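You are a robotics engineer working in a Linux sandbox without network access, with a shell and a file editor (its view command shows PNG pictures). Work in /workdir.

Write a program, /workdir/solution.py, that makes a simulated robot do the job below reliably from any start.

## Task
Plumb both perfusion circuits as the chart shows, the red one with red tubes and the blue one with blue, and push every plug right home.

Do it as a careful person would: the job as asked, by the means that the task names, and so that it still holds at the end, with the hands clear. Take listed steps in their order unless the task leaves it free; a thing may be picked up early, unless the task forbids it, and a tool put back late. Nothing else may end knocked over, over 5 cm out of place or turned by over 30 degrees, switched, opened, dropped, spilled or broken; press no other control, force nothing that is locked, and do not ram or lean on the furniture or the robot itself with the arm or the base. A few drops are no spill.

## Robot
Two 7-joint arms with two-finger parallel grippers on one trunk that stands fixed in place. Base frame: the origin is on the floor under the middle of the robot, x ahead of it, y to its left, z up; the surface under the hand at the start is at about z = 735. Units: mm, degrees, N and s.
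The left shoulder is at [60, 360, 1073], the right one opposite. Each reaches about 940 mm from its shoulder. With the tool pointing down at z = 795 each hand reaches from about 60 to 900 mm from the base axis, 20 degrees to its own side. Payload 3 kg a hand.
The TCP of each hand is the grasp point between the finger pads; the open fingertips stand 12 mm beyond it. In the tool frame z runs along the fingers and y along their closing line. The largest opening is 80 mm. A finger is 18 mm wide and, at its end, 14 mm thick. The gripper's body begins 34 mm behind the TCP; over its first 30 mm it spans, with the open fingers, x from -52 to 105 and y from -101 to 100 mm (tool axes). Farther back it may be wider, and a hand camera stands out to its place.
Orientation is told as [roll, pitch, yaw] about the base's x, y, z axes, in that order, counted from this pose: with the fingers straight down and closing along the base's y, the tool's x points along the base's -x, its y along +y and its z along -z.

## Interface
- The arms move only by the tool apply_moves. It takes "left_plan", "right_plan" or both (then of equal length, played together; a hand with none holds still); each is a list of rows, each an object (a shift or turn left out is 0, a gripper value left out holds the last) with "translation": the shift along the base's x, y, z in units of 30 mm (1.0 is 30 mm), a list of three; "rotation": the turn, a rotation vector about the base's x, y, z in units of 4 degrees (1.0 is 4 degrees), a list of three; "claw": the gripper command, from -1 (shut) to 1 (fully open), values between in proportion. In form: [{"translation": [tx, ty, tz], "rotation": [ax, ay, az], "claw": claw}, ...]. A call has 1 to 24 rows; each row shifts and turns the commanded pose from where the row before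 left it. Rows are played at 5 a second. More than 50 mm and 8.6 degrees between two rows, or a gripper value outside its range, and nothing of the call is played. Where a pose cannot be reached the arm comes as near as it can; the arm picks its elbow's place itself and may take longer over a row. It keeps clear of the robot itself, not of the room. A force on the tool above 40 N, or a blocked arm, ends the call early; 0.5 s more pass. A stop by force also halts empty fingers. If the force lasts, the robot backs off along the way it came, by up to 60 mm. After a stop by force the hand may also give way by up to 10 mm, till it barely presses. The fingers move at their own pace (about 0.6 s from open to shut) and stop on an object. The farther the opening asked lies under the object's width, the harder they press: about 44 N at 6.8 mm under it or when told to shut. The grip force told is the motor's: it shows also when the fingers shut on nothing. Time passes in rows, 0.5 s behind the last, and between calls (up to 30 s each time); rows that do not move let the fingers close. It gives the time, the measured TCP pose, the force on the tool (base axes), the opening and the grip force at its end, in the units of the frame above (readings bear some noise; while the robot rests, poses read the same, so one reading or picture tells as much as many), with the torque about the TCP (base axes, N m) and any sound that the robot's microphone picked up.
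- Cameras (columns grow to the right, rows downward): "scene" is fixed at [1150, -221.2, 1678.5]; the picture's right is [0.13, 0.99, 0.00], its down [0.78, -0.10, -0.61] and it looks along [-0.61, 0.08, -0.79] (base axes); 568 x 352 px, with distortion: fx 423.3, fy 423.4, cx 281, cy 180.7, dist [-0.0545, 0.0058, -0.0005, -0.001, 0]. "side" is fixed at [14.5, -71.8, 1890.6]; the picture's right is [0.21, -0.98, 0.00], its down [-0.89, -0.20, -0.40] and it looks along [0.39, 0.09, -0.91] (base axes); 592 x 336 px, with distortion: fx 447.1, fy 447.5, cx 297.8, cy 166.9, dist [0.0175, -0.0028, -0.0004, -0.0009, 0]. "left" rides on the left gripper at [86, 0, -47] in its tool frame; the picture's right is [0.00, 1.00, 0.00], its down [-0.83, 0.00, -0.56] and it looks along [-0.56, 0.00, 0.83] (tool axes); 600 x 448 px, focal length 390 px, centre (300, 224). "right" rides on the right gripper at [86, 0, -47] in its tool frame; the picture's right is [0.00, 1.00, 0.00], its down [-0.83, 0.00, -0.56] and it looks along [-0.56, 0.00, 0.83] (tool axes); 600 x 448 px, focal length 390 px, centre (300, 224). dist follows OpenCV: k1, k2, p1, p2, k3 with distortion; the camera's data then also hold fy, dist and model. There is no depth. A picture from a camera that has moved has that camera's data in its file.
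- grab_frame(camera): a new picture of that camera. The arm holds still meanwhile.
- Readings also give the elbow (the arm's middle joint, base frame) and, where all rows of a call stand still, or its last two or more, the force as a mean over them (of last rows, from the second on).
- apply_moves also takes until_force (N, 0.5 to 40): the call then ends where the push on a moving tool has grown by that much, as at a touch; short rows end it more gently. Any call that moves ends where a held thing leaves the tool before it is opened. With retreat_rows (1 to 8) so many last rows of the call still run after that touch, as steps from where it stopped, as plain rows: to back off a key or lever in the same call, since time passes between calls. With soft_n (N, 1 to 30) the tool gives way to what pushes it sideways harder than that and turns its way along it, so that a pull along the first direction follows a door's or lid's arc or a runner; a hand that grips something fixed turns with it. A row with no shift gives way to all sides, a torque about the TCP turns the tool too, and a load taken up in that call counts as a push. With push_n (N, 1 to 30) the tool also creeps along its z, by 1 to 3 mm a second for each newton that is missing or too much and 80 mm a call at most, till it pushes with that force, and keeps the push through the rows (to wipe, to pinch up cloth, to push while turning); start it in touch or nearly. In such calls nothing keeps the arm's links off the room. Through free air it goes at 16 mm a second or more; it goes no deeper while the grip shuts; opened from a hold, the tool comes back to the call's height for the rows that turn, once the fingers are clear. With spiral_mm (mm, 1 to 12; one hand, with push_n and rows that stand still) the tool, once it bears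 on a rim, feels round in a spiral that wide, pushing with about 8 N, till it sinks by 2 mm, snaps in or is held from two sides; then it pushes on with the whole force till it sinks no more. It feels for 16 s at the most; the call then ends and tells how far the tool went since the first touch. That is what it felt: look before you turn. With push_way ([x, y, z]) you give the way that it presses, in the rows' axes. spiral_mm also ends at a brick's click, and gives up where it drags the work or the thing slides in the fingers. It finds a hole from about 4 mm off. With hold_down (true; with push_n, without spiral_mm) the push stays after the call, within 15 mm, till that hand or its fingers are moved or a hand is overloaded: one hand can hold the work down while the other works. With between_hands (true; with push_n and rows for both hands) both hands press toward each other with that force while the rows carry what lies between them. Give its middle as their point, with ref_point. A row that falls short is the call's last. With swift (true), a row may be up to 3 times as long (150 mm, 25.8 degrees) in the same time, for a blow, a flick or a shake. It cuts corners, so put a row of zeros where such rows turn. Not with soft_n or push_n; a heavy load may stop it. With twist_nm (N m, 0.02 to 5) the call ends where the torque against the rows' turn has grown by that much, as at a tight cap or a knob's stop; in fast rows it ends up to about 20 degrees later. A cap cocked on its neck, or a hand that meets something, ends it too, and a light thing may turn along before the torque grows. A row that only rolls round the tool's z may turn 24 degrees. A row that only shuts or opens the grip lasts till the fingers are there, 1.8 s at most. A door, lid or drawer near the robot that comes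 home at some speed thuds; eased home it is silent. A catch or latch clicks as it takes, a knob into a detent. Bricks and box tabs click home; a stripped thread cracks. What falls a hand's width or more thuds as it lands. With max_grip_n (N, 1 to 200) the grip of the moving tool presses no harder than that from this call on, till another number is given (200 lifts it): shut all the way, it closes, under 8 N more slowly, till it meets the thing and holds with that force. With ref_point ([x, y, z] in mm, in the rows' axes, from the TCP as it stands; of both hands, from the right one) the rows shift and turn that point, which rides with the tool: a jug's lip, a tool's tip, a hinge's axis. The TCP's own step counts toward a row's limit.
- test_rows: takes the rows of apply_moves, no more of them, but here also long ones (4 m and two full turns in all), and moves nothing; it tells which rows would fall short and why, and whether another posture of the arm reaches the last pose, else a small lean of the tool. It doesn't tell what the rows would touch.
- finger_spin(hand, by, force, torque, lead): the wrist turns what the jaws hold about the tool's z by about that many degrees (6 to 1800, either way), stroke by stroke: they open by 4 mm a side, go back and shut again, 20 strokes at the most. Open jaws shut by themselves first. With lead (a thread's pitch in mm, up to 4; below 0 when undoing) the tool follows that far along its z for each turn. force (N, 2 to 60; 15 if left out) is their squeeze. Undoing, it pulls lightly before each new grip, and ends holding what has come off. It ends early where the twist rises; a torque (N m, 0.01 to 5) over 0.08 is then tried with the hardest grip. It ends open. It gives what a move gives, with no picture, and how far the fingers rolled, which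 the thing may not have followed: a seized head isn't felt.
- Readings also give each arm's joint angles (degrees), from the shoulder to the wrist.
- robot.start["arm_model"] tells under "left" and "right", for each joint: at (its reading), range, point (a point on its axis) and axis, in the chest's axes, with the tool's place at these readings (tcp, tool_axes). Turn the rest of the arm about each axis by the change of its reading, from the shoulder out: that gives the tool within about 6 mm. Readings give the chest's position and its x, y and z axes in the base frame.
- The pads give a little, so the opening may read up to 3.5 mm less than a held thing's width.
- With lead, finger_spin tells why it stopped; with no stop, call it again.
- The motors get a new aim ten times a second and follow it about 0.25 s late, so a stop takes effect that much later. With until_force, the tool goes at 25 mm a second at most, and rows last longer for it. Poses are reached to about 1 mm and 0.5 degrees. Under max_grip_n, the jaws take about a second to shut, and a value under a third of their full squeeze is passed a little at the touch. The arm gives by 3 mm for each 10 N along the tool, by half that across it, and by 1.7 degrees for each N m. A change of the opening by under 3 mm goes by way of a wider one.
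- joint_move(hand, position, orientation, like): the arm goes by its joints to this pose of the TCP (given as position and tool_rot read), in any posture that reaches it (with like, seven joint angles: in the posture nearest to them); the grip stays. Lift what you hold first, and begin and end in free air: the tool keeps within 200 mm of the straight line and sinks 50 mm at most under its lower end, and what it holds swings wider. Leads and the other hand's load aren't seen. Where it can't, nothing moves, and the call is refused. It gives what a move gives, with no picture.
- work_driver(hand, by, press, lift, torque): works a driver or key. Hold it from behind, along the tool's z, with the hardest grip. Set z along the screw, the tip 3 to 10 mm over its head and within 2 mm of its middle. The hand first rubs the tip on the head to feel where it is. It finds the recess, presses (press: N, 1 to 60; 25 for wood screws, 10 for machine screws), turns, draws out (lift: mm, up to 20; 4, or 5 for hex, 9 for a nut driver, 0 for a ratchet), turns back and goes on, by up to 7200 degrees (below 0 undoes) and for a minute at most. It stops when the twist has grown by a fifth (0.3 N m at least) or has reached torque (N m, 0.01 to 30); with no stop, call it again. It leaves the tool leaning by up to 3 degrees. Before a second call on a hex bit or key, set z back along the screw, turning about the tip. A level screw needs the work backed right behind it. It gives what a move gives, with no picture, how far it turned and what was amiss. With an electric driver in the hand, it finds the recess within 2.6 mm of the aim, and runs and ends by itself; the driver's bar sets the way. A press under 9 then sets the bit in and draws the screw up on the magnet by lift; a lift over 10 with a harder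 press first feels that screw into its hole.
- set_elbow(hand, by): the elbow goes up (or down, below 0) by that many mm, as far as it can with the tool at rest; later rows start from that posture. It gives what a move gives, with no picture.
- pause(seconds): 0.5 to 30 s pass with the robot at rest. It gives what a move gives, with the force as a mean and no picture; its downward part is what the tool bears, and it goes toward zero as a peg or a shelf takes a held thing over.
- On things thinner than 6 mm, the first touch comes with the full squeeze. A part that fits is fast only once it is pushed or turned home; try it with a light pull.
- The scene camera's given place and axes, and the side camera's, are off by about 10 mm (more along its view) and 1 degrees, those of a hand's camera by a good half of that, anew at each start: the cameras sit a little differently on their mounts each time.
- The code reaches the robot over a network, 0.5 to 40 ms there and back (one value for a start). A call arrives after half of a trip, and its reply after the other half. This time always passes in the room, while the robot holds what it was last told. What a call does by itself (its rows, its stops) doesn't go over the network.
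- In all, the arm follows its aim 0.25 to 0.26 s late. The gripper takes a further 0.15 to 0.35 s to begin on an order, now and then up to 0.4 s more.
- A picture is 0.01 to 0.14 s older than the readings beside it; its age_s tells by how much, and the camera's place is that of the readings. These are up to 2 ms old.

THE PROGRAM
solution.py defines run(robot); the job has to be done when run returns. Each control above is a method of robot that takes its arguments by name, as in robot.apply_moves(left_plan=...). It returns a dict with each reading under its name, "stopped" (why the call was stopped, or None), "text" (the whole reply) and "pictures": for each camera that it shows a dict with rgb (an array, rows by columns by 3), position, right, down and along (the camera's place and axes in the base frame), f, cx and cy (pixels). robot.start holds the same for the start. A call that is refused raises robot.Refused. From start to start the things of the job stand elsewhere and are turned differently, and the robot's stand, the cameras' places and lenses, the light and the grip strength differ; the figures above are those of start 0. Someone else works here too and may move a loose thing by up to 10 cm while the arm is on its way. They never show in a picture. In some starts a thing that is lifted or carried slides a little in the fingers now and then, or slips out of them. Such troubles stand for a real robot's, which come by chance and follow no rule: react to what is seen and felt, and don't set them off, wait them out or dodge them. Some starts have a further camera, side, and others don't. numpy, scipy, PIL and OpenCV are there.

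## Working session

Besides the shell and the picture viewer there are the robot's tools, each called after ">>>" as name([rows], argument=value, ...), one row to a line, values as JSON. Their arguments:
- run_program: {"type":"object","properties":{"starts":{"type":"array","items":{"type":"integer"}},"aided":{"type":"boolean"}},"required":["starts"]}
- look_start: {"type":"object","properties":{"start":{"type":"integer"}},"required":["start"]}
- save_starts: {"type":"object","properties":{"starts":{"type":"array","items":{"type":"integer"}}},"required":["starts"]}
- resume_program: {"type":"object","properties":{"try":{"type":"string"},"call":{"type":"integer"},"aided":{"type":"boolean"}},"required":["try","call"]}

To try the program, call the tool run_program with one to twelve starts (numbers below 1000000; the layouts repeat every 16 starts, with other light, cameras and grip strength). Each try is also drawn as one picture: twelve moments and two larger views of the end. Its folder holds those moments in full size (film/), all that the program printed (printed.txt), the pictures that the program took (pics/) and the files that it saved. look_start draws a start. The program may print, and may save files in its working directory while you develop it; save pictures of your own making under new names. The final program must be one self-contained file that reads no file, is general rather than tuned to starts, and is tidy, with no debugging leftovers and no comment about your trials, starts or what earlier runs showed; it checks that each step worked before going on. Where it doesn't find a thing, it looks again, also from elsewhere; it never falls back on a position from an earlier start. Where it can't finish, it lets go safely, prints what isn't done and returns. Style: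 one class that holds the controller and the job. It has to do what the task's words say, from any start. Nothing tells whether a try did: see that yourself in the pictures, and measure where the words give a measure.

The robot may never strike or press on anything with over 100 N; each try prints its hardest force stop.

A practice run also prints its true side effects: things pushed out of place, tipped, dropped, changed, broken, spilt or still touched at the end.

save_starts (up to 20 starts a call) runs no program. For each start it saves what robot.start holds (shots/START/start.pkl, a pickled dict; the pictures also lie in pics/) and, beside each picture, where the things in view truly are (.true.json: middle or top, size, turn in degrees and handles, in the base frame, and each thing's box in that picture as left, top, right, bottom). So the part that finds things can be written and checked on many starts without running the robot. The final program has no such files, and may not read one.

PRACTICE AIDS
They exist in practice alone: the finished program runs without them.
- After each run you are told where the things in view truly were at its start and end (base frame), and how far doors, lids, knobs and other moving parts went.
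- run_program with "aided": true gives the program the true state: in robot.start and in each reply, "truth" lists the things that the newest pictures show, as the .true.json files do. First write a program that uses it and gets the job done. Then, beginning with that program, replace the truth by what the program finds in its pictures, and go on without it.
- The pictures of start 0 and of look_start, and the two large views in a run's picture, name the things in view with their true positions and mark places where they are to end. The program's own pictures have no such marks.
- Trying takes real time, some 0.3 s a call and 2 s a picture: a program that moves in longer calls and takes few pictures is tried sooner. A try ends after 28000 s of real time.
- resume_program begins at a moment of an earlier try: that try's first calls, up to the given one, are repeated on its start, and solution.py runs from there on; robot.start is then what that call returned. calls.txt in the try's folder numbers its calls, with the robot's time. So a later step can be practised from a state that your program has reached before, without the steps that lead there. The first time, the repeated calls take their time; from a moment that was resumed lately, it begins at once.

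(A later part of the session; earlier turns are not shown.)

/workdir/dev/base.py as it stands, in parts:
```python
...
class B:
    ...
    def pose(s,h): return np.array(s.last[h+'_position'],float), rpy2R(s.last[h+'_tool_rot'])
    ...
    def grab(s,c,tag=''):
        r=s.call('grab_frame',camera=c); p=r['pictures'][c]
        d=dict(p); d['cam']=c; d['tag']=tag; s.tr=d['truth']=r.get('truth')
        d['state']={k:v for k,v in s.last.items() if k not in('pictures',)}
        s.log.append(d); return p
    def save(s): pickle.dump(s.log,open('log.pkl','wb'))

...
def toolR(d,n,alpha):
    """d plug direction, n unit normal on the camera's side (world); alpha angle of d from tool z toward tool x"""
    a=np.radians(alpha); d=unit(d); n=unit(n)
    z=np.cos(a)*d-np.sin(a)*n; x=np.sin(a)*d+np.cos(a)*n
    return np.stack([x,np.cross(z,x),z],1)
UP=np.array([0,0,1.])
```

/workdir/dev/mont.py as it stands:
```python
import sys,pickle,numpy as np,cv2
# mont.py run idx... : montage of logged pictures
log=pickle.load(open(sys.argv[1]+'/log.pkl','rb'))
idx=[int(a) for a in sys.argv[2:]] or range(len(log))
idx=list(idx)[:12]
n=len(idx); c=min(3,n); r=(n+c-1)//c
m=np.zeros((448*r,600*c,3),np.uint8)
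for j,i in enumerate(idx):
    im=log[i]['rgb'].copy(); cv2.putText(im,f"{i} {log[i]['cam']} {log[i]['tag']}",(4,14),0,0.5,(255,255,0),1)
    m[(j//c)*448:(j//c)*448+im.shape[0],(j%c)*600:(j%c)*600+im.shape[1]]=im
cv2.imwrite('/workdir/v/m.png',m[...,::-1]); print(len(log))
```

>>> run_program(starts=[0], aided=true)

```text
start 0: the program ran to its end; ended at 22 s after 26 calls; force stops 0; side effects: pf red2 a is still touched; picture: runs/004_start0/film.png
truly, at the start (base frame, mm): red tube middle [598.0, 164.0, 739.0]; red plug middle [468.0, 158.0, 741.0], turned -88.0 degrees; red plug middle [729.0, 173.0, 741.0], turned -86.0 degrees; red tube middle [458.0, 194.0, 739.0]; red plug middle [328.0, 205.0, 741.0], turned -91.0 degrees; red plug middle [586.0, 169.0, 741.0], turned -104.0 degrees; red tube middle [551.0, 248.0, 739.0]; red plug middle [420.0, 254.0, 741.0], turned -97.0 degrees; red plug middle [680.0, 260.0, 741.0], turned -79.0 degrees; red tube middle [474.0, 347.0, 739.0]; red plug middle [353.0, 398.0, 741.0], turned -113.0 degrees; red plug middle [595.0, 297.0, 741.0], turned -113.0 degrees; blue tube middle [448.0, -388.0, 739.0]; blue plug middle [318.0, -384.0, 741.0], turned -87.0 degrees; blue plug middle [578.0, -406.0, 741.0], turned -100.0 degrees; blue tube middle [552.0, -399.0, 739.0]
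truly, at the end (base frame, mm): red tube middle [598.0, 164.0, 739.0]; red plug middle [468.0, 158.0, 741.0], turned -88.0 degrees; red plug middle [729.0, 173.0, 741.0], turned -86.0 degrees; red tube middle [458.0, 194.0, 739.0]; red plug middle [328.0, 205.0, 741.0], turned -91.0 degrees; red plug middle [586.0, 169.0, 741.0], turned -104.0 degrees; red tube middle [488.0, 78.0, 828.0]; red plug middle [411.0, 45.0, 798.0], turned -90.0 degrees; red plug middle [570.0, 125.0, 754.0], turned -50.0 degrees; red tube middle [474.0, 347.0, 739.0]; red plug middle [353.0, 398.0, 741.0], turned -113.0 degrees; red plug middle [595.0, 297.0, 741.0], turned -113.0 degrees; blue tube middle [448.0, -388.0, 739.0]; blue plug middle [318.0, -384.0, 741.0], turned -87.0 degrees; blue plug middle [578.0, -406.0, 741.0], turned -100.0 degrees; blue tube middle [552.0, -399.0, 739.0]
ot_top_z': [1033.0, 1046.0]}, {'name': 'red plug', 'centre': [680.0, 241.0, 863.0], 'size': [13.0, 13.0, 30.0], 'yaw': -95.0, 'tilt': 26, 'foot_top_z': [847.0, 879.0]}]
grab_frame 0.8s t None stopped None ['left']
apply_moves 7.6s t 17.8 stopped None []
   left [480.1, 148.1, 1020.4] [0.5, -45.3, -0.3] F [0.3, -0.5, 0.6] w 11.4 [-28.0, -29.4, 52.8, 159.8, -40.5, -3.3, 70.8]
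grab_frame 1.5s t None stopped None ['right']
grab_frame 2.3s t None stopped None ['left']
grab_frame 1.0s t None stopped None ['scene']
[{'name': 'red tube', 'centre': [553.0, 166.0, 1004.0], 'corners': [[600.0, 182.0, 914.0], [600.0, 182.0, 914.0], [490.0, 149.0, 1033.0], [490.0, 149.0, 1033.0]], 'top_z': 1059.0}, {'name': 'red plug', 'centre': [490.0, 149.0, 1012.0], 'size': [13.0, 13.0, 30.0], 'yaw': -90.0, 'tilt': 0, 'foot_top_z': [997.0, 1027.0]}, {'name': 'red plug', 'centre': [604.0, 185.0, 893.0], 'size': [13.0, 13.0, 30.0], 'yaw': -65.0, 'tilt': 14, 'foot_top_z': [877.0, 909.0]}]
apply_moves 3.2s t 19.4 stopped None []
   left [419.4, 105.9, 943.2] [0.3, -44.9, -0.2] F [-0.5, -1.2, -0.1] w 11.4 [-37.2, -39.3, 77.9, 164.6, -33.2, -10.8, 83.6]
apply_moves 3.4s t 21.0 stopped None []
   left [402.4, 47.4, 851.1] [-0.2, -44.9, 0.0] F [0.2, 0.6, 0.1] w 11.4 [-51.8, -50.9, 106.3, 156.8, -23.3, -16.0, 94.9]
grab_frame 1.3s t None stopped None ['right']
grab_frame 1.4s t None stopped None ['left']
[{'name': 'red tube', 'centre': [484.0, 77.0, 850.0], 'corners': [[545.0, 114.0, 776.0], [545.0, 114.0, 776.0], [413.0, 47.0, 863.0], [413.0, 47.0, 863.0]], 'top_z': 890.0}, {'name': 'red plug', 'centre': [413.0, 47.0, 842.0], 'size': [13.0, 13.0, 30.0], 'yaw': -90.0, 'tilt': 0, 'foot_top_z': [827.0, 857.0]}, {'name': 'red plug', 'centre': [551.0, 120.0, 757.0], 'size': [13.0, 13.0, 30.0], 'yaw': -52.0, 'tilt': 25, 'foot_top_z': [740.0, 774.0]}]
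apply_moves 3.0s t 22.4 stopped None []
   left [400.7, 44.6, 806.5] [-0.2, -45.0, 0.3] F [0.6, -0.3, 0.4] w 11.4 [-56.4, -58.0, 114.6, 154.0, -19.4, -19.8, 98.6]
grab_frame 1.2s t None stopped None ['left']
[{'name': 'red tube', 'centre': [488.0, 78.0, 828.0], 'corners': [[561.0, 119.0, 772.0], [561.0, 119.0, 772.0], [411.0, 45.0, 824.0], [411.0, 45.0, 819.0]], 'top_z': 851.0}, {'name': 'red plug', 'centre': [411.0, 45.0, 798.0], 'size': [13.0, 13.0, 30.0], 'yaw': -90.0, 'tilt': 0, 'foot_top_z': [783.0, 813.0]}, {'name': 'red plug', 'centre': [570.0, 125.0, 754.0], 'size': [13.0, 13.0, 30.0], 'yaw': -50.0, 'tilt': 31, 'foot_top_z': [738.0, 771.0]}]
```

```bash
cd /workdir; R=$(ls -d runs/* | tail -1); python3 dev/mont.py $R 0 1 3 4 5 6 7 8 9 11 12 13; cut -c1-900 $R/printed.txt
```

```text
14
apply_moves 2.6s t 3.2 stopped None []
   right [450.3, -250.2, 1000.0] [70.2, 0.0, 33.9] F [-0.3, 0.4, -1.1] w 80.2 [-1.8, 9.4, -5.5, 128.6, 46.5, 99.8, -59.7]
apply_moves 1.9s t 5.6 stopped None []
   left [428.0, 252.2, 830.9] [0.2, 45.1, -6.7] F [0.1, 0.3, 0.5] w 31.6 [9.2, 23.7, 4.8, 126.3, 3.4, 75.0, 5.3]
grab_frame 1.4s t None stopped None ['left']
apply_moves 1.4s t 6.9 stopped None []
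   left [429.4, 255.4, 760.0] [-0.3, 44.8, -7.4] F [-0.3, -1.0, -0.3] w 31.6 [9.2, 33.4, 4.3, 124.1, 2.6, 67.1, 4.5]
grab_frame 1.0s t None stopped None ['left']
apply_moves 1.4s t 8.3 stopped None []
   left [429.0, 251.8, 751.3] [-0.3, 44.8, -7.4] F [0.1, 0.7, 0.1] w 31.6 [9.4, 34.7, 4.5, 123.7, 2.7, 66.3, 4.8]
grab_frame 1.1s t None stopped None ['left']
apply_moves 1.6s t 9.4 stopped None []
time: 9.4
left_position: [429.1, 251.8, 751.4]
left_tool_rot: [-0.3, 45.3, -7.3]
left_force: [-0.3, -0.5, 1.0]
left_mean force: [-0.03, 0.32, 0.26]
left_wrist_torque: [0.0, -0.01, -0.04]
left_grip_width: 11.4
left_grasp_force: 43.8
left_joint angles: [9.4, 35.0, 4.5, 123.2, 2.7, 66.9, 4.8]
left_elbow: [304.3, 312.7, 1286.1]
right_position: [450.6, -249.9, 999.9]
right_tool_rot: [70.2, 0.0, 33.9]
right_force: [0.3, 0.9, -0.2]
right_mean force: [0.0, 0.05, -0.07]
right_wrist_torque: [0.0, 0.03, -0.03]
right_grip_width: 80.2
right_grasp_force: 0.1
right_joint angles: [-1.8, 9.4, -5.5, 128.6, 46.5, 99.8, -59.7]
right_elbow: [190.5, -373.9, 1372.5]
left joints allow a turn about the tool's z of: [260.0, -150.0]
chest position: [-0.1, 0.2, 1073.1]
chest axes: [[1.0, 0.0, 0.0], [0.0, 1.0, 0.0], [0.0, 0.0, 1.0]]
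grab_frame 1.1s t None stopped None ['left']
apply_moves 2.9s t 10.8 stopped None []
   left [446.9, 252.9, 812.4] [0.4, 44.8, -6.8] F [0.6, -0.2, -0.4] w 11.4 [9.1, 28.1, 4.4, 122.1, 2.5, 74.5, 5.2]
grab_frame 2.0s t None stopped None ['right']
[{'name': 'red tube', 'centre': [564.0, 250.0, 773.0], 'corners': [[670.0, 257.0, 746.0], [670.0, 257.0, 746.0], [459.0, 251.0, 802.0], [459.0, 251.0, 802.0]], 'top_z': 803.0}, {'name': 'red plug', 'centre': [438.0, 254.0, 802.0], 'size': [13.0, 13.0, 30.0], 'yaw': -97.0, 'tilt': 90, 'foot_top_z': [796.0, 809.0]}, {'name': 'red plug', 'centre': [690.0, 260.0, 742.0], 'size': [13.0, 13.0, 30.0], 'yaw': -83.0, 'tilt': 81, 'foot_top_z': [734.0, 751.0]}]
apply_moves 3.1s t 12.4 stopped None []
   left [473.6, 254.9, 899.1] [-0.1, 45.1, -6.8] F [-0.1, 0.2, -0.9] w 11.4 [8.3, 21.3, 4.3, 116.7, 2.8, 86.9, 4.8]
grab_frame 1.5s t None stopped None ['right']
[{'name': 'red tube', 'centre': [576.0, 250.0, 833.0], 'corners': [[658.0, 254.0, 761.0], [658.0, 254.0, 761.0], [485.0, 253.0, 889.0], [485.0, 253.0, 889.0]], 'top_z': 889.0}, {'name': 'red plug', 'centre': [464.0, 256.0, 889.0], 'size': [13.0, 13.0, 30.0], 'yaw': -96.0, 'tilt': 90, 'foot_top_z': [883.0, 895.0]}, {'name': 'red plug', 'centre': [673.0, 256.0, 746.0], 'size': [13.0, 13.0, 30.0], 'yaw': -87.0, 'tilt': 47, 'foot_top_z': [731.0, 762.0]}]
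apply_moves 3.8s t 14.2 stopped None []
   left [518.8, 252.0, 1050.0] [-0.1, 45.1, -6.8] F [0.9, -0.6, 0.1] w 11.4 [7.7, 17.4, 4.3, 98.3, 2.8, 109.2, 5.4]
grab_frame 1.3s t None stopped None ['right']
[{'name': 'red tube', 'centre': [610.0, 244.0, 972.0], 'corners': [[671.0, 241.0, 882.0], [530.0, 251.0, 1040.0], [530.0, 251.0, 1040.0], [671.0, 241.0, 882.0]], 'top_z': 1040.0}, {'name': 'red plug', 'centre': [510.0, 253.0, 1040.0], 'size': [13.0, 13.0, 30.0], 'yaw': -97.0, 'tilt': 90, 'foot_top_z': [1033.0, 1046.0]}, {'name': 'red plug', 'centre': [680.0, 241.0, 863.0], 'size': [13.0, 13.0, 30.0], 'yaw': -95.0, 'tilt': 26, 'foot_top_z': [847.0, 879.0]}]
grab_frame 0.8s t None stopped None ['left']
apply_moves 7.6s t 17.8 stopped None []
   left [480.1, 148.1, 1020.4] [0.5, -45.3, -0.3] F [0.3, -0.5, 0.6] w 11.4 [-28.0, -29.4, 52.8, 159.8, -40.5, -3.3, 70.8]
grab_frame 1.5s t None stopped None ['right']
grab_frame 2.3s t None stopped None ['left']
grab_frame 1.0s t None stopped None ['scene']
[{'name': 'red tube', 'centre': [553.0, 166.0, 1004.0], 'corners': [[600.0, 182.0, 914.0], [600.0, 182.0, 914.0], [490.0, 149.0, 1033.0], [490.0, 149.0, 1033.0]], 'top_z': 1059.0}, {'name': 'red plug', 'centre': [490.0, 149.0, 1012.0], 'size': [13.0, 13.0, 30.0], 'yaw': -90.0, 'tilt': 0, 'foot_top_z': [997.0, 1027.0]}, {'name': 'red plug', 'centre': [604.0, 185.0, 893.0], 'size': [13.0, 13.0, 30.0], 'yaw': -65.0, 'tilt': 14, 'foot_top_z': [877.0, 909.0]}]
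apply_moves 3.2s t 19.4 stopped None []
   left [419.4, 105.9, 943.2] [0.3, -44.9, -0.2] F [-0.5, -1.2, -0.1] w 11.4 [-37.2, -39.3, 77.9, 164.6, -33.2, -10.8, 83.6]
apply_moves 3.4s t 21.0 stopped None []
   left [402.4, 47.4, 851.1] [-0.2, -44.9, 0.0] F [0.2, 0.6, 0.1] w 11.4 [-51.8, -50.9, 106.3, 156.8, -23.3, -16.0, 94.9]
grab_frame 1.3s t None stopped None ['right']
grab_frame 1.4s t None stopped None ['left']
[{'name': 'red tube', 'centre': [484.0, 77.0, 850.0], 'corners': [[545.0, 114.0, 776.0], [545.0, 114.0, 776.0], [413.0, 47.0, 863.0], [413.0, 47.0, 863.0]], 'top_z': 890.0}, {'name': 'red plug', 'centre': [413.0, 47.0, 842.0], 'size': [13.0, 13.0, 30.0], 'yaw': -90.0, 'tilt': 0, 'foot_top_z': [827.0, 857.0]}, {'name': 'red plug', 'centre': [551.0, 120.0, 757.0], 'size': [13.0, 13.0, 30.0], 'yaw': -52.0, 'tilt': 25, 'foot_top_z': [740.0, 774.0]}]
apply_moves 3.0s t 22.4 stopped None []
   left [400.7, 44.6, 806.5] [-0.2, -45.0, 0.3] F [0.6, -0.3, 0.4] w 11.4 [-56.4, -58.0, 114.6, 154.0, -19.4, -19.8, 98.6]
grab_frame 1.2s t None stopped None ['left']
[{'name': 'red tube', 'centre': [488.0, 78.0, 828.0], 'corners': [[561.0, 119.0, 772.0], [561.0, 119.0, 772.0], [411.0, 45.0, 824.0], [411.0, 45.0, 819.0]], 'top_z': 851.0}, {'name': 'red plug', 'centre': [411.0, 45.0, 798.0], 'size': [13.0, 13.0, 30.0], 'yaw': -90.0, 'tilt': 0, 'foot_top_z': [783.0, 813.0]}, {'name': 'red plug', 'centre': [570.0, 125.0, 754.0], 'size': [13.0, 13.0, 30.0], 'yaw': -50.0, 'tilt': 31, 'foot_top_z': [738.0, 771.0]}]
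```

View /workdir/v/m.png

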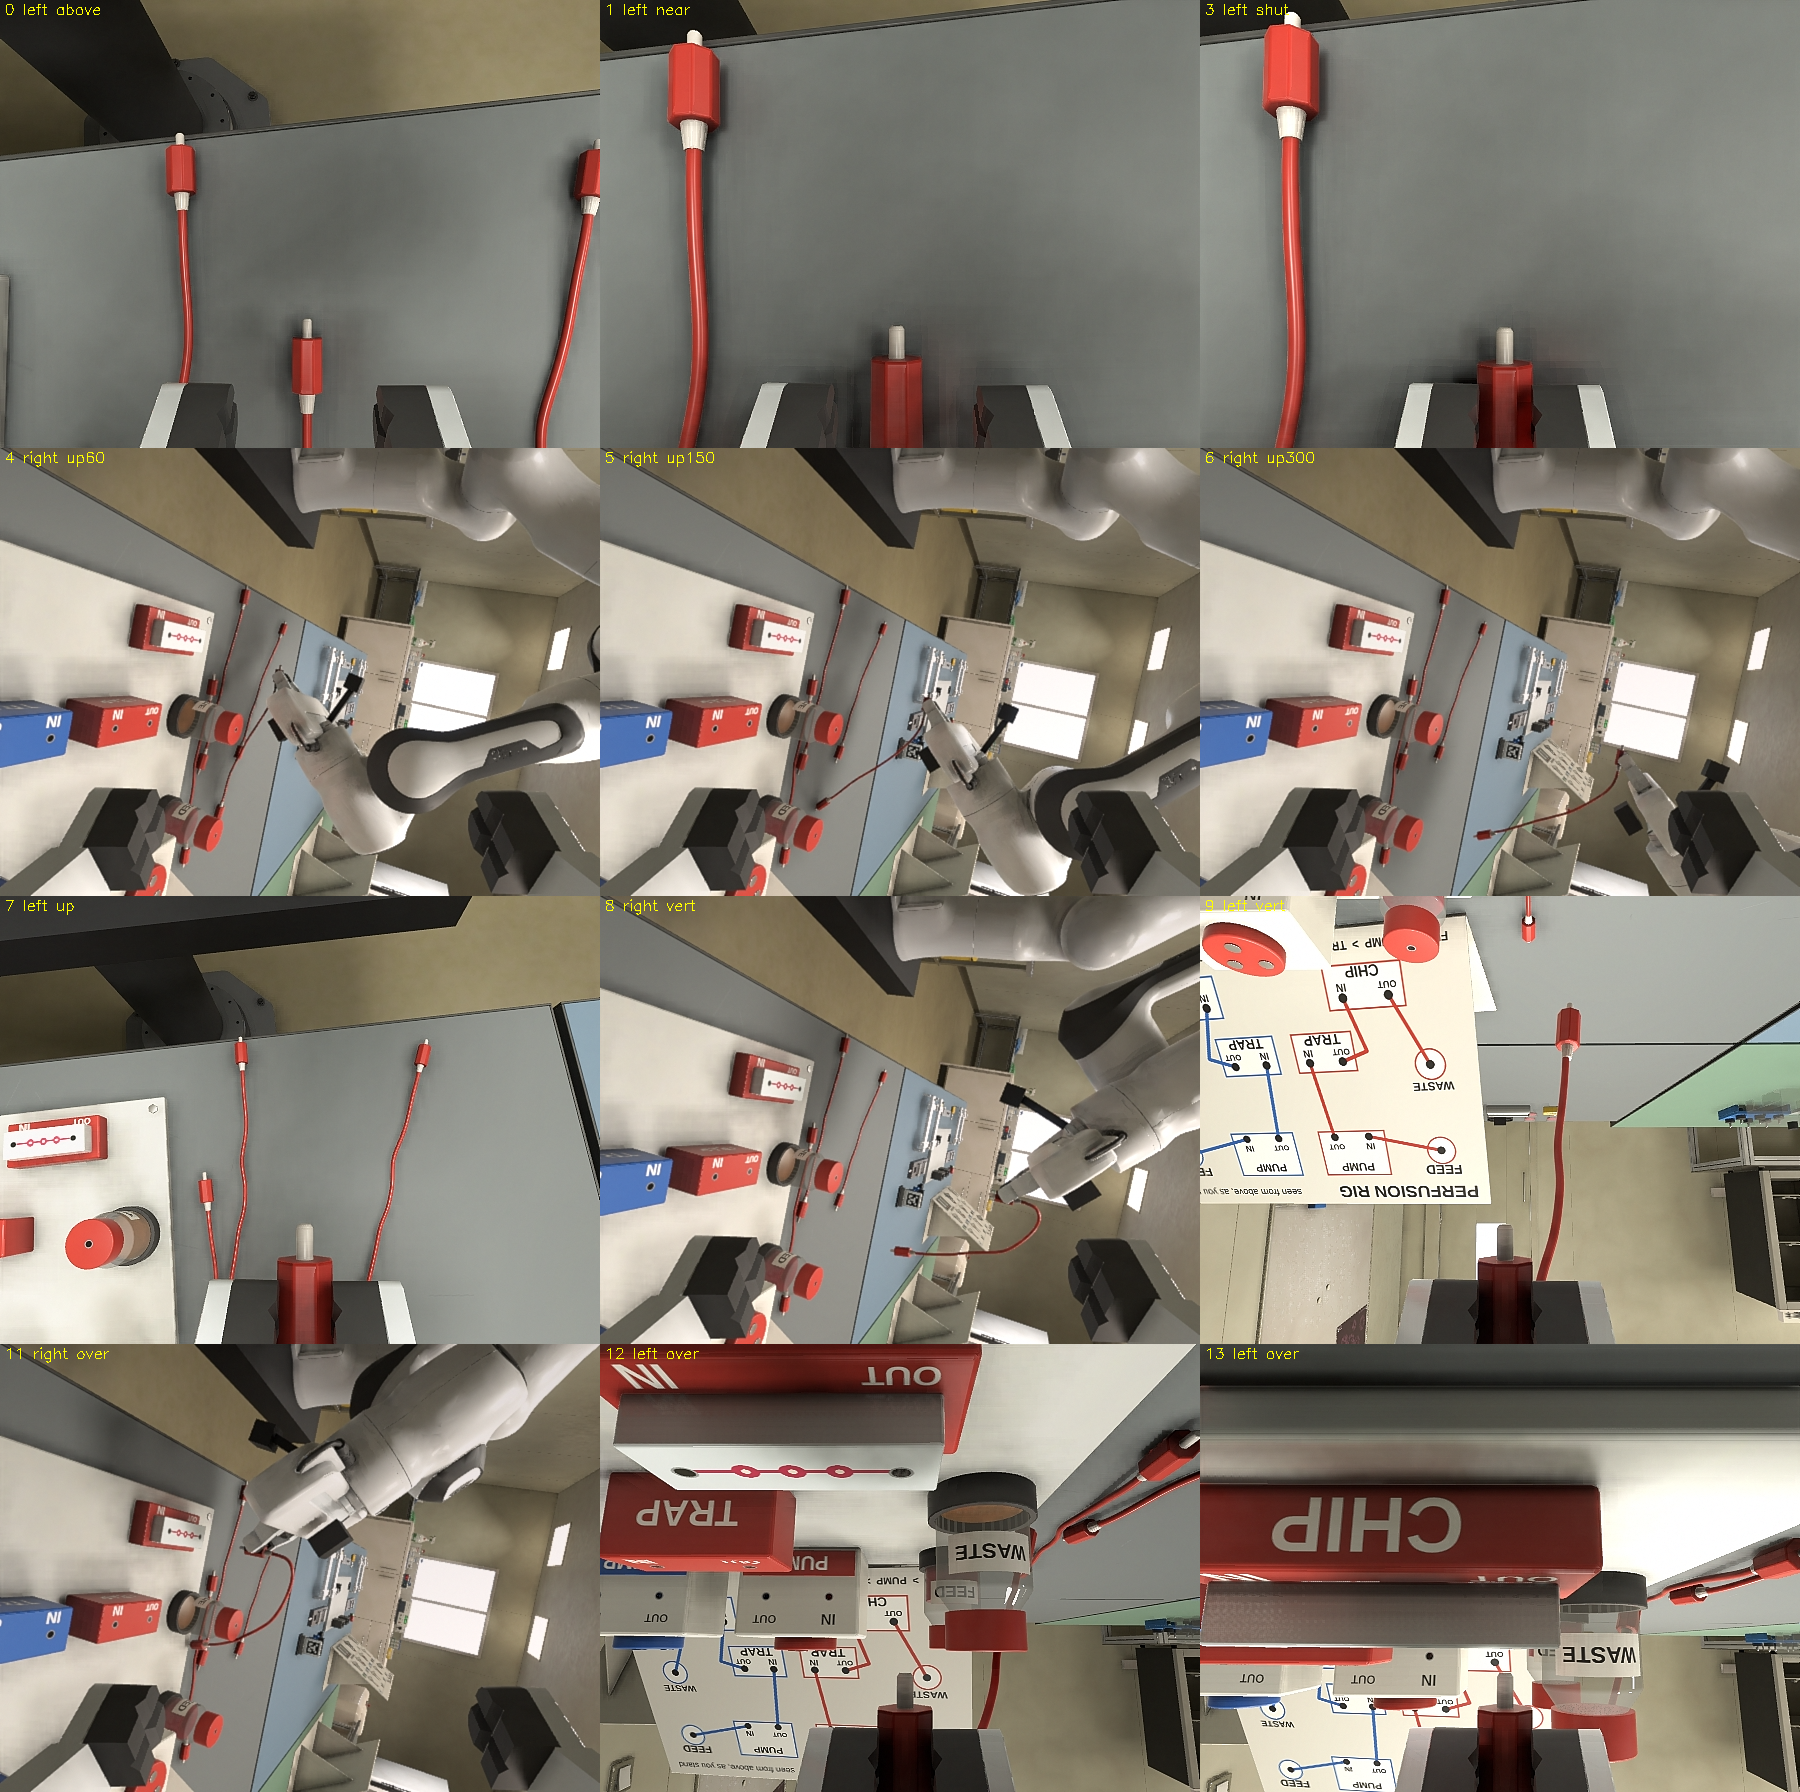

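```bash
cd /workdir; cat dev/base.py > solution.py; cat >> solution.py <<'EOF'
def run(robot):
    b=B(robot)
    def rel(d,n=1,settle=0,**kw):
        p0=b.pose('left')[0]
        r=robot.apply_moves(left_plan=[{'translation':list(np.array(d)/30/n)}]*n+[{}]*settle,**kw); b.last=r
        print(d,kw,'->',np.round(b.pose('left')[0]-p0,1),r['left_position'],r['left_tool_rot'],'F',r['left_force'],r.get('left_mean force'),r['left_wrist_torque'],r['stopped'],r['time'])
        ex=[l for l in r['text'].split('\n') if not l.startswith(('left','right','chest','time'))]
        if ex: print(ex)
    for i in range(3): rel([0,0,0])
    for d in ([1,0,0],[-1,0,0],[0,1,0],[0,-1,0],[0,0,1],[0,0,-1],[.4,0,0],[.4,0,0],[-.8,0,0],[0,0,10],[0,0,-10],[0,10,0],[0,-10,0],[0,0,0],[0,0,0]): rel(d)
    for i in range(3): rel(np.round(np.array([400.5,45.6,803])-b.pose('left')[0],1))
    for i in range(9):
        rel([0,0,-1.5],settle=2)
    b.grab('right');b.grab('left');print(b.tr[6:9])
    for i in range(3):
        rel([0,0,-1.5],settle=2)
    b.grab('right');print(b.tr[6:9])
    for i in range(8):
        rel([0,0,1.5],settle=2)
    b.grab('right');print(b.tr[6:9])
    b.save()
EOF
```

```text
(no output)
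```

>>> resume_program(try="004_start0", call=26, aided=true)

```text
start 0: the program ran to its end; ended at 61 s after 45 calls; force stops 0; side effects: pf red2 a is still touched; picture: runs/005_start0/film.png
truly, at the start (base frame, mm): red tube middle [598.0, 164.0, 739.0]; red plug middle [468.0, 158.0, 741.0], turned -88.0 degrees; red plug middle [729.0, 173.0, 741.0], turned -86.0 degrees; red tube middle [458.0, 194.0, 739.0]; red plug middle [328.0, 205.0, 741.0], turned -91.0 degrees; red plug middle [586.0, 169.0, 741.0], turned -104.0 degrees; red tube middle [551.0, 248.0, 739.0]; red plug middle [420.0, 254.0, 741.0], turned -97.0 degrees; red plug middle [680.0, 260.0, 741.0], turned -79.0 degrees; red tube middle [474.0, 347.0, 739.0]; red plug middle [353.0, 398.0, 741.0], turned -113.0 degrees; red plug middle [595.0, 297.0, 741.0], turned -113.0 degrees; blue tube middle [448.0, -388.0, 739.0]; blue plug middle [318.0, -384.0, 741.0], turned -87.0 degrees; blue plug middle [578.0, -406.0, 741.0], turned -100.0 degrees; blue tube middle [552.0, -399.0, 739.0]
truly, at the end (base frame, mm): red tube middle [598.0, 164.0, 739.0]; red plug middle [468.0, 158.0, 741.0], turned -88.0 degrees; red plug middle [729.0, 173.0, 741.0], turned -86.0 degrees; red tube middle [458.0, 194.0, 739.0]; red plug middle [328.0, 205.0, 741.0], turned -91.0 degrees; red plug middle [586.0, 169.0, 741.0], turned -104.0 degrees; red tube middle [489.0, 78.0, 822.0]; red plug middle [410.0, 46.0, 786.0], turned -90.0 degrees; red plug middle [582.0, 121.0, 759.0], turned -57.0 degrees; red tube middle [474.0, 347.0, 739.0]; red plug middle [353.0, 398.0, 741.0], turned -113.0 degrees; red plug middle [595.0, 297.0, 741.0], turned -113.0 degrees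; blue tube middle [448.0, -388.0, 739.0]; blue plug middle [318.0, -384.0, 741.0], turned -87.0 degrees; blue plug middle [578.0, -406.0, 741.0], turned -100.0 degrees; blue tube middle [552.0, -399.0, 739.0]
 [401.1, 46.1, 793.4] [-0.2, -45.5, 0.6] F [3.1, 0.4, 20.4] [3.48, 0.22, 20.11] [0.07, -0.1, -0.01] None 49.3
[0, 0, -1.5] {} -> [0. 0. 0.] [401.1, 46.1, 793.4] [-0.2, -45.4, 0.6] F [0.5, 0.7, 23.4] [0.25, 0.81, 23.41] [0.09, -0.11, 0.03] None 50.5
[0, 0, -1.5] {} -> [ 0.   0.  -0.1] [401.1, 46.1, 793.3] [-0.3, -45.5, 0.7] F [0.2, 2.0, 30.0] [0.59, 1.37, 29.25] [0.12, -0.1, 0.03] None 51.6
grab_frame 1.3s t None stopped None ['right']
[{'name': 'red tube', 'centre': [489.0, 78.0, 822.0], 'corners': [[571.0, 116.0, 776.0], [571.0, 116.0, 776.0], [409.0, 46.0, 810.0], [409.0, 46.0, 810.0]], 'top_z': 839.0}, {'name': 'red plug', 'centre': [410.0, 46.0, 784.0], 'size': [13.0, 13.0, 30.0], 'yaw': -89.0, 'tilt': 1, 'foot_top_z': [769.0, 799.0]}, {'name': 'red plug', 'centre': [582.0, 121.0, 759.0], 'size': [13.0, 13.0, 30.0], 'yaw': -58.0, 'tilt': 36, 'foot_top_z': [743.0, 776.0]}]
[0, 0, 1.5] {} -> [0.  0.  0.1] [401.1, 46.1, 793.4] [-0.3, -45.5, 0.6] F [0.1, 1.4, 23.9] [0.31, 0.95, 23.08] [0.04, -0.11, -0.01] None 52.8
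[0, 0, 1.5] {} -> [ 0.  -0.1  0. ] [401.1, 46.0, 793.4] [-0.1, -45.4, 0.6] F [1.0, 2.6, 21.0] [0.59, 3.1, 20.16] [0.05, -0.09, 0.02] None 53.9
[0, 0, 1.5] {} -> [0. 0. 0.] [401.1, 46.0, 793.4] [-0.1, -45.3, 0.5] F [0.3, 3.1, 14.7] [0.25, 2.51, 14.07] [0.04, -0.03, 0.05] None 55.0
[0, 0, 1.5] {} -> [0.1 0.  0. ] [401.2, 46.0, 793.4] [0.0, -45.2, 0.3] F [1.4, 0.8, 7.9] [0.54, 2.06, 8.06] [0.02, -0.06, 0.0] None 56.2
[0, 0, 1.5] {} -> [0. 0. 0.] [401.2, 46.0, 793.4] [0.1, -45.2, 0.2] F [1.1, 2.4, 4.6] [0.24, 1.81, 4.68] [-0.01, -0.04, 0.03] None 57.3
[0, 0, 1.5] {} -> [0. 0. 0.] [401.2, 46.0, 793.4] [0.2, -45.0, 0.1] F [0.3, 3.1, -2.9] [0.86, 2.48, -1.81] [0.0, 0.01, 0.02] None 58.4
[0, 0, 1.5] {} -> [ 0.1 -0.1  0.1] [401.3, 45.9, 793.5] [0.3, -44.9, 0.0] F [0.0, 3.6, -6.2] [0.19, 2.71, -5.9] [0.05, 0.07, 0.08] None 59.6
[0, 0, 1.5] {} -> [-0.1  0.   1.6] [401.2, 45.9, 795.1] [0.0, -45.0, 0.1] F [2.7, 0.3, -6.4] [2.23, 0.33, -6.09] [-0.02, 0.05, 0.03] None 60.7
grab_frame 1.4s t None stopped None ['right']
[{'name': 'red tube', 'centre': [489.0, 78.0, 822.0], 'corners': [[571.0, 116.0, 776.0], [571.0, 116.0, 776.0], [410.0, 46.0, 811.0], [410.0, 46.0, 811.0]], 'top_z': 840.0}, {'name': 'red plug', 'centre': [410.0, 46.0, 786.0], 'size': [13.0, 13.0, 30.0], 'yaw': -90.0, 'tilt': 0, 'foot_top_z': [771.0, 801.0]}, {'name': 'red plug', 'centre': [582.0, 121.0, 759.0], 'size': [13.0, 13.0, 30.0], 'yaw': -57.0, 'tilt': 36, 'foot_top_z': [743.0, 775.0]}]
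```

```bash
cd /workdir; R=$(ls -d runs/* | tail -1); cut -c1-700 $R/printed.txt
```

```text
[0, 0, 0] {} -> [0.  0.  0.1] [400.5, 44.7, 806.6] [0.0, -45.0, 0.2] F [0.4, 0.1, -0.1] [0.23, 0.02, -0.19] [0.0, 0.0, 0.01] None 23.2
[0, 0, 0] {} -> [0. 0. 0.] [400.5, 44.7, 806.6] [0.0, -45.1, 0.2] F [0.3, -0.6, 0.3] [-0.04, 0.07, 0.0] [0.01, -0.03, -0.02] None 23.9
[0, 0, 0] {} -> [0. 0. 0.] [400.5, 44.7, 806.6] [0.0, -45.1, 0.2] F [-0.2, -0.7, -0.5] [-0.05, -0.07, -0.14] [0.0, -0.02, 0.01] None 24.6
[1, 0, 0] {} -> [ 0.9 -0.2 -0.2] [401.4, 44.5, 806.4] [0.0, -45.0, 0.1] F [0.1, -0.1, -0.3] None [0.02, -0.01, 0.0] None 25.4
[-1, 0, 0] {} -> [-0.9  0.3  1.3] [400.5, 44.8, 807.7] [0.0, -45.0, 0.2] F [-0.6, 0.3, 0.0] None [-0.04, -0.04, -0.01] None 26.1
[0, 1, 0] {} -> [ 0.  -0.1  0. ] [400.5, 44.7, 807.7] [0.0, -45.1, 0.2] F [-0.4, 0.1, -0.2] None [0.01, 0.01, 0.04] None 26.8
[0, -1, 0] {} -> [-0.1 -1.1  0. ] [400.4, 43.6, 807.7] [0.0, -45.1, 0.2] F [0.4, 0.8, 0.2] None [-0.01, 0.01, -0.03] None 27.6
[0, 0, 1] {} -> [0.  1.3 1.6] [400.4, 44.9, 809.3] [0.0, -45.0, 0.2] F [0.4, 0.4, -0.1] None [0.01, 0.01, 0.03] None 28.3
[0, 0, -1] {} -> [ 0.1 -0.3 -1.3] [400.5, 44.6, 808.0] [0.0, -45.1, 0.1] F [-0.8, -0.3, -0.3] None [0.02, 0.0, 0.0] None 29.0
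[0.4, 0, 0] {} -> [-0.1  0.   0. ] [400.4, 44.6, 808.0] [0.0, -45.0, 0.2] F [-0.8, 0.4, -0.2] None [0.0, 0.04, -0.02] None 29.8
[0.4, 0, 0] {} -> [ 1.2 -0.3  0. ] [401.6, 44.3, 808.0] [0.0, -45.0, 0.2] F [0.3, -0.5, 0.6] None [-0.01, 0.0, -0.02] None 30.5
[-0.8, 0, 0] {} -> [-1.5 -0.8  0.3] [400.1, 43.5, 808.3] [0.0, -45.1, 0.2] F [-0.2, 0.8, -0.2] None [-0.02, 0.02, 0.0] None 31.2
[0, 0, 10] {} -> [ 0.7  1.2 10.2] [400.8, 44.7, 818.5] [0.0, -45.0, 0.2] F [-0.2, 0.1, 0.4] None [-0.02, -0.01, -0.05] None 32.0
[0, 0, -10] {} -> [ -0.3   0.1 -10.3] [400.5, 44.8, 808.2] [0.0, -45.1, 0.2] F [0.3, 0.7, -0.1] None [0.01, -0.01, 0.01] None 32.7
[0, 10, 0] {} -> [-0.2 10.1 -0.8] [400.3, 54.9, 807.4] [0.0, -45.1, 0.2] F [-1.0, -0.2, -0.1] None [0.0, 0.01, -0.02] None 33.5
[0, -10, 0] {} -> [ 0.5 -9.5 -0.4] [400.8, 45.4, 807.0] [0.0, -45.0, 0.2] F [-0.2, -0.6, 0.0] None [0.03, 0.0, -0.02] None 34.2
[0, 0, 0] {} -> [ 0.1 -0.9  0.2] [400.9, 44.5, 807.2] [0.0, -45.0, 0.2] F [-0.9, -0.7, 0.1] [0.08, -0.06, 0.24] [-0.01, -0.01, -0.01] None 34.9
[0, 0, 0] {} -> [0.  0.1 0. ] [400.9, 44.6, 807.2] [0.0, -45.0, 0.2] F [0.9, 0.5, 0.3] [0.13, 0.05, -0.07] [0.01, 0.0, 0.0] None 35.7
[-0.4  1.  -4.2] {} -> [-1.1  1.5 -3.7] [399.8, 46.1, 803.5] [0.0, -45.1, 0.1] F [0.2, 0.3, -0.3] None [-0.02, 0.01, -0.06] None 36.4
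[ 0.7 -0.5 -0.5] {} -> [ 1.1 -1.2  0. ] [400.9, 44.9, 803.5] [0.0, -45.0, 0.2] F [0.4, -0.7, 0.7] None [0.02, 0.01, 0.04] None 37.1
[-0.4  0.7 -0.5] {} -> [-0.9  1.4 -1.1] [400.0, 46.3, 802.4] [0.0, -45.1, 0.2] F [-0.1, -0.1, -0.6] None [-0.02, 0.02, 0.01] None 37.9
[0, 0, -1.5] {} -> [ 0.9 -0.3 -0.8] [400.9, 46.0, 801.6] [0.0, -45.1, 0.2] F [0.4, -0.5, -0.5] [0.75, 0.22, 0.3] [0.01, -0.01, -0.01] None 39.0
[0, 0, -1.5] {} -> [ 0.3  0.1 -1. ] [401.2, 46.1, 800.6] [0.0, -45.1, 0.2] F [0.5, -0.3, 1.7] [0.42, 0.22, 1.86] [0.0, -0.05, 0.04] None 40.1
[0, 0, -1.5] {} -> [-0.3 -0.2 -1. ] [400.9, 45.9, 799.6] [0.0, -45.1, 0.2] F [0.5, 0.3, 3.3] [0.32, 0.51, 3.99] [0.02, -0.06, 0.01] None 41.3
[0, 0, -1.5] {} -> [ 0.   0.1 -0.6] [400.9, 46.0, 799.0] [0.0, -45.2, 0.2] F [-0.1, 0.6, 4.5] [0.39, 0.3, 4.6] [0.03, -0.04, -0.03] None 42.4
[0, 0, -1.5] {} -> [ 0.1 -0.1 -1.2] [401.0, 45.9, 797.8] [0.0, -45.2, 0.2] F [0.0, 1.5, 7.7] [0.0, 0.4, 6.86] [-0.03, -0.06, 0.0] None 43.5
[0, 0, -1.5] {} -> [-0.1  0.  -1.4] [400.9, 45.9, 796.4] [0.2, -45.2, 0.2] F [0.4, 2.7, 5.9] [0.43, 2.19, 6.09] [0.05, -0.05, 0.05] None 44.7
[0, 0, -1.5] {} -> [ 0.1  0.2 -2.2] [401.0, 46.1, 794.2] [0.0, -45.2, 0.2] F [0.4, -0.1, 5.9] [0.79, -0.34, 6.45] [0.01, -0.06, -0.02] None 45.8
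['heard: snap']
[0, 0, -1.5] {} -> [ 0.1  0.  -0.8] [401.1, 46.1, 793.4] [-0.1, -45.2, 0.3] F [0.3, -0.7, 8.1] [0.52, -0.01, 8.2] [0.0, -0.05, 0.03] None 47.0
[0, 0, -1.5] {} -> [0. 0. 0.] [401.1, 46.1, 793.4] [-0.2, -45.4, 0.5] F [2.2, -0.1, 16.5] [3.6, -0.28, 16.64] [0.04, -0.08, -0.01] None 48.1
grab_frame 1.7s t None stopped None ['right']
grab_frame 0.7s t None stopped None ['left']
[{'name': 'red tube', 'centre': [489.0, 78.0, 822.0], 'corners': [[571.0, 116.0, 776.0], [571.0, 116.0, 776.0], [410.0, 46.0, 810.0], [410.0, 46.0, 810.0]], 'top_z': 839.0}, {'name': 'red plug', 'centre': [410.0, 46.0, 784.0], 'size': [13.0, 13.0, 30.0], 'yaw': -89.0, 'tilt': 0, 'foot_top_z': [769.0, 799.0]}, {'name': 'red plug', 'centre': [582.0, 121.0, 759.0], 'size': [13.0, 13.0, 30.0], 'yaw': -57.0, 'tilt': 36, 'foot_top_z': [743.0, 776.0]}]
[0, 0, -1.5] {} -> [0. 0. 0.] [401.1, 46.1, 793.4] [-0.2, -45.5, 0.6] F [3.1, 0.4, 20.4] [3.48, 0.22, 20.11] [0.07, -0.1, -0.01] None 49.3
[0, 0, -1.5] {} -> [0. 0. 0.] [401.1, 46.1, 793.4] [-0.2, -45.4, 0.6] F [0.5, 0.7, 23.4] [0.25, 0.81, 23.41] [0.09, -0.11, 0.03] None 50.5
[0, 0, -1.5] {} -> [ 0.   0.  -0.1] [401.1, 46.1, 793.3] [-0.3, -45.5, 0.7] F [0.2, 2.0, 30.0] [0.59, 1.37, 29.25] [0.12, -0.1, 0.03] None 51.6
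grab_frame 1.3s t None stopped None ['right']
[{'name': 'red tube', 'centre': [489.0, 78.0, 822.0], 'corners': [[571.0, 116.0, 776.0], [571.0, 116.0, 776.0], [409.0, 46.0, 810.0], [409.0, 46.0, 810.0]], 'top_z': 839.0}, {'name': 'red plug', 'centre': [410.0, 46.0, 784.0], 'size': [13.0, 13.0, 30.0], 'yaw': -89.0, 'tilt': 1, 'foot_top_z': [769.0, 799.0]}, {'name': 'red plug', 'centre': [582.0, 121.0, 759.0], 'size': [13.0, 13.0, 30.0], 'yaw': -58.0, 'tilt': 36, 'foot_top_z': [743.0, 776.0]}]
[0, 0, 1.5] {} -> [0.  0.  0.1] [401.1, 46.1, 793.4] [-0.3, -45.5, 0.6] F [0.1, 1.4, 23.9] [0.31, 0.95, 23.08] [0.04, -0.11, -0.01] None 52.8
[0, 0, 1.5] {} -> [ 0.  -0.1  0. ] [401.1, 46.0, 793.4] [-0.1, -45.4, 0.6] F [1.0, 2.6, 21.0] [0.59, 3.1, 20.16] [0.05, -0.09, 0.02] None 53.9
[0, 0, 1.5] {} -> [0. 0. 0.] [401.1, 46.0, 793.4] [-0.1, -45.3, 0.5] F [0.3, 3.1, 14.7] [0.25, 2.51, 14.07] [0.04, -0.03, 0.05] None 55.0
[0, 0, 1.5] {} -> [0.1 0.  0. ] [401.2, 46.0, 793.4] [0.0, -45.2, 0.3] F [1.4, 0.8, 7.9] [0.54, 2.06, 8.06] [0.02, -0.06, 0.0] None 56.2
[0, 0, 1.5] {} -> [0. 0. 0.] [401.2, 46.0, 793.4] [0.1, -45.2, 0.2] F [1.1, 2.4, 4.6] [0.24, 1.81, 4.68] [-0.01, -0.04, 0.03] None 57.3
[0, 0, 1.5] {} -> [0. 0. 0.] [401.2, 46.0, 793.4] [0.2, -45.0, 0.1] F [0.3, 3.1, -2.9] [0.86, 2.48, -1.81] [0.0, 0.01, 0.02] None 58.4
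[0, 0, 1.5] {} -> [ 0.1 -0.1  0.1] [401.3, 45.9, 793.5] [0.3, -44.9, 0.0] F [0.0, 3.6, -6.2] [0.19, 2.71, -5.9] [0.05, 0.07, 0.08] None 59.6
[0, 0, 1.5] {} -> [-0.1  0.   1.6] [401.2, 45.9, 795.1] [0.0, -45.0, 0.1] F [2.7, 0.3, -6.4] [2.23, 0.33, -6.09] [-0.02, 0.05, 0.03] None 60.7
grab_frame 1.4s t None stopped None ['right']
[{'name': 'red tube', 'centre': [489.0, 78.0, 822.0], 'corners': [[571.0, 116.0, 776.0], [571.0, 116.0, 776.0], [410.0, 46.0, 811.0], [410.0, 46.0, 811.0]], 'top_z': 840.0}, {'name': 'red plug', 'centre': [410.0, 46.0, 786.0], 'size': [13.0, 13.0, 30.0], 'yaw': -90.0, 'tilt': 0, 'foot_top_z': [771.0, 801.0]}, {'name': 'red plug', 'centre': [582.0, 121.0, 759.0], 'size': [13.0, 13.0, 30.0], 'yaw': -57.0, 'tilt': 36, 'foot_top_z': [743.0, 775.0]}]
```

```bash
cd /workdir; cat dev/base.py > solution.py; cat >> solution.py <<'EOF'
def run(robot):
    b=B(robot)
    port=np.array([410.2,45.6,777.2])
    R2=toolR(-UP,[-1,0,0],45)
    tip=R2.T@(port-8*UP-np.array([401.0,46.0,793.4]))
    cmd=[b.pose('left')[0],b.pose('left')[1]]
    def go(p,R,step=40,settle=1,**kw):
        d=p-cmd[0]; w=np.degrees(Rot.from_matrix(R@cmd[1].T).as_rotvec())
        n=max(1,int(np.ceil(max(np.linalg.norm(d)/step,np.linalg.norm(w)/6))))
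        r=robot.apply_moves(left_plan=[{'translation':list(d/30/n),'rotation':list(w/4/n)}]*n+[{}]*settle,**kw); b.last=r
        cmd[:]=[p,R] if not r['stopped'] else b.pose('left')
        ex=[l for l in r['text'].split('\n') if not l.startswith(('left','right','chest','time'))]
        P,Q=b.pose('left')
        return np.round(P+Q@tip-port,1),r['left_force'],r['stopped'],ex
    for off,ang in [((1.2,0),(0,0)),((2,0),(0,0)),((0,2),(0,0)),((-2.8,0),(0,0)),((0,-2.8),(0,0)),((0,4),(0,0)),((0,0),(6,0)),((0,0),(0,8)),((0,0),(0,14)),((0,0),(0,22)),((0,0),(0,32))]:
        Q=Rot.from_euler('xy',ang,degrees=True).as_matrix(); R=Q@R2; ax=Q@UP
        o=port+[off[0],off[1],0]
        print('TRIAL',off,ang)
        go(o+6*ax-R@tip,R)
        print(' ',go(o+1.5*ax-R@tip,R,settle=2))
        for dep in (-2,-5,-8,-12):
            a=go(o+dep*ax-R@tip,R,step=1,settle=2); print(' ',dep,a)
            if a[1][2]>11: break
        b.grab('left'); print('  ',b.tr[7])
        print(' ',go(o+6*ax-R@tip,R,step=2))
    b.save()
EOF
```

```text
(no output)
```

>>> resume_program(try="004_start0", call=26, aided=true)

```text
start 0: the program ran to its end; ended at 133 s after 80 calls; force stops 0; side effects: pf red2 a is still touched; picture: runs/006_start0/film.png
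truly, at the start (base frame, mm): red tube middle [598.0, 164.0, 739.0]; red plug middle [468.0, 158.0, 741.0], turned -88.0 degrees; red plug middle [729.0, 173.0, 741.0], turned -86.0 degrees; red tube middle [458.0, 194.0, 739.0]; red plug middle [328.0, 205.0, 741.0], turned -91.0 degrees; red plug middle [586.0, 169.0, 741.0], turned -104.0 degrees; red tube middle [551.0, 248.0, 739.0]; red plug middle [420.0, 254.0, 741.0], turned -97.0 degrees; red plug middle [680.0, 260.0, 741.0], turned -79.0 degrees; red tube middle [474.0, 347.0, 739.0]; red plug middle [353.0, 398.0, 741.0], turned -113.0 degrees; red plug middle [595.0, 297.0, 741.0], turned -113.0 degrees; blue tube middle [448.0, -388.0, 739.0]; blue plug middle [318.0, -384.0, 741.0], turned -87.0 degrees; blue plug middle [578.0, -406.0, 741.0], turned -100.0 degrees; blue tube middle [552.0, -399.0, 739.0]
truly, at the end (base frame, mm): red tube middle [598.0, 164.0, 739.0]; red plug middle [468.0, 158.0, 741.0], turned -88.0 degrees; red plug middle [729.0, 173.0, 741.0], turned -86.0 degrees; red tube middle [458.0, 194.0, 739.0]; red plug middle [328.0, 205.0, 741.0], turned -91.0 degrees; red plug middle [586.0, 169.0, 741.0], turned -104.0 degrees; red tube middle [521.0, 74.0, 793.0]; red plug middle [422.0, 47.0, 796.0], turned -90.0 degrees; red plug middle [622.0, 136.0, 743.0], turned -54.0 degrees; red tube middle [474.0, 347.0, 739.0]; red plug middle [353.0, 398.0, 741.0], turned -113.0 degrees; red plug middle [595.0, 297.0, 741.0], turned -113.0 degrees; blue tube middle [448.0, -388.0, 739.0]; blue plug middle [318.0, -384.0, 741.0], turned -87.0 degrees; blue plug middle [578.0, -406.0, 741.0], turned -100.0 degrees; blue tube middle [552.0, -399.0, 739.0]
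': 'red plug', 'centre': [410.0, 45.0, 785.0], 'size': [13.0, 13.0, 30.0], 'yaw': -89.0, 'tilt': 6, 'foot_top_z': [769.0, 800.0]}
  (array([-0.2, -0.2,  5.9]), [-0.1, 0.1, 1.0], None, ['heard: pop'])
TRIAL (0, 0) (0, 8)
  (array([0.5, 0.3, 2. ]), [-0.7, 0.0, -0.1], None, [])
  -2 (array([ 0.4, -0. , -0.7]), [3.2, -2.1, 1.2], None, [])
  -5 (array([ 0.7,  0.1, -2.4]), [5.2, -1.2, 5.2], None, [])
  -8 (array([ 0.5, -0.1, -5.3]), [5.4, 1.2, 7.9], None, [])
  -12 (array([ 0.1, -0.1, -7. ]), [3.5, 1.2, 12.8], None, ['heard: snap'])
grab_frame 1.7s t None stopped None ['left']
   {'name': 'red plug', 'centre': [412.0, 46.0, 785.0], 'size': [13.0, 13.0, 30.0], 'yaw': -89.0, 'tilt': 9, 'foot_top_z': [769.0, 801.0]}
  (array([ 1.8, -0.3,  6.3]), [0.1, 0.3, -0.9], None, ['heard: pop'])
TRIAL (0, 0) (0, 14)
  (array([ 0.6, -0.6,  2.2]), [-0.4, -0.3, 0.0], None, [])
  -2 (array([ 0.4,  0. , -0.4]), [1.7, -0.6, 1.1], None, [])
  -5 (array([ 0.7, -0.2, -2.6]), [3.7, -0.2, 4.5], None, [])
  -8 (array([ 0.7, -0. , -3.6]), [5.4, 0.1, 10.2], None, [])
  -12 (array([-0. , -0. , -6.3]), [4.5, 1.5, 16.1], None, ['heard: snap'])
grab_frame 1.5s t None stopped None ['left']
   {'name': 'red plug', 'centre': [413.0, 46.0, 785.0], 'size': [13.0, 13.0, 30.0], 'yaw': -89.0, 'tilt': 15, 'foot_top_z': [769.0, 801.0]}
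  (array([ 2.3, -0.1,  6.3]), [0.3, -0.1, 0.6], None, ['heard: pop'])
TRIAL (0, 0) (0, 22)
  (array([2.6, 0.1, 1.8]), [0.7, 0.4, -0.9], None, [])
  -2 (array([ 0.6, -0.1, -0.9]), [2.4, -0.3, 1.6], None, [])
  -5 (array([ 0.7,  0. , -2.1]), [3.1, 0.0, 5.5], None, [])
  -8 (array([ 0.4, -0.2, -2.9]), [8.4, 0.9, 10.9], None, [])
  -12 (array([ 0.1, -0. , -3.9]), [9.8, 2.2, 18.1], None, [])
grab_frame 1.2s t None stopped None ['left']
   {'name': 'red plug', 'centre': [415.0, 46.0, 787.0], 'size': [13.0, 13.0, 30.0], 'yaw': -89.0, 'tilt': 22, 'foot_top_z': [771.0, 803.0]}
  (array([3.8, 0.4, 6.9]), [0.3, -0.4, -0.1], None, [])
TRIAL (0, 0) (0, 32)
  (array([1.9, 1.4, 1.9]), [1.0, 0.4, -0.2], None, [])
  -2 (array([0.8, 0.2, 0.1]), [3.2, -0.3, 1.0], None, [])
  -5 (array([ 0.4, -0.2, -1.2]), [4.5, -0.3, 3.6], None, [])
  -8 (array([ 0.3, -0.2, -1.8]), [5.6, 1.6, 9.1], None, [])
  -12 (array([ 0.3, -0. , -2.4]), [10.0, 3.0, 15.7], None, [])
grab_frame 1.4s t None stopped None ['left']
   {'name': 'red plug', 'centre': [418.0, 46.0, 787.0], 'size': [13.0, 13.0, 30.0], 'yaw': -89.0, 'tilt': 32, 'foot_top_z': [771.0, 803.0]}
  (array([4.5, 0.6, 6.2]), [0.2, -1.2, -0.4], None, [])
```

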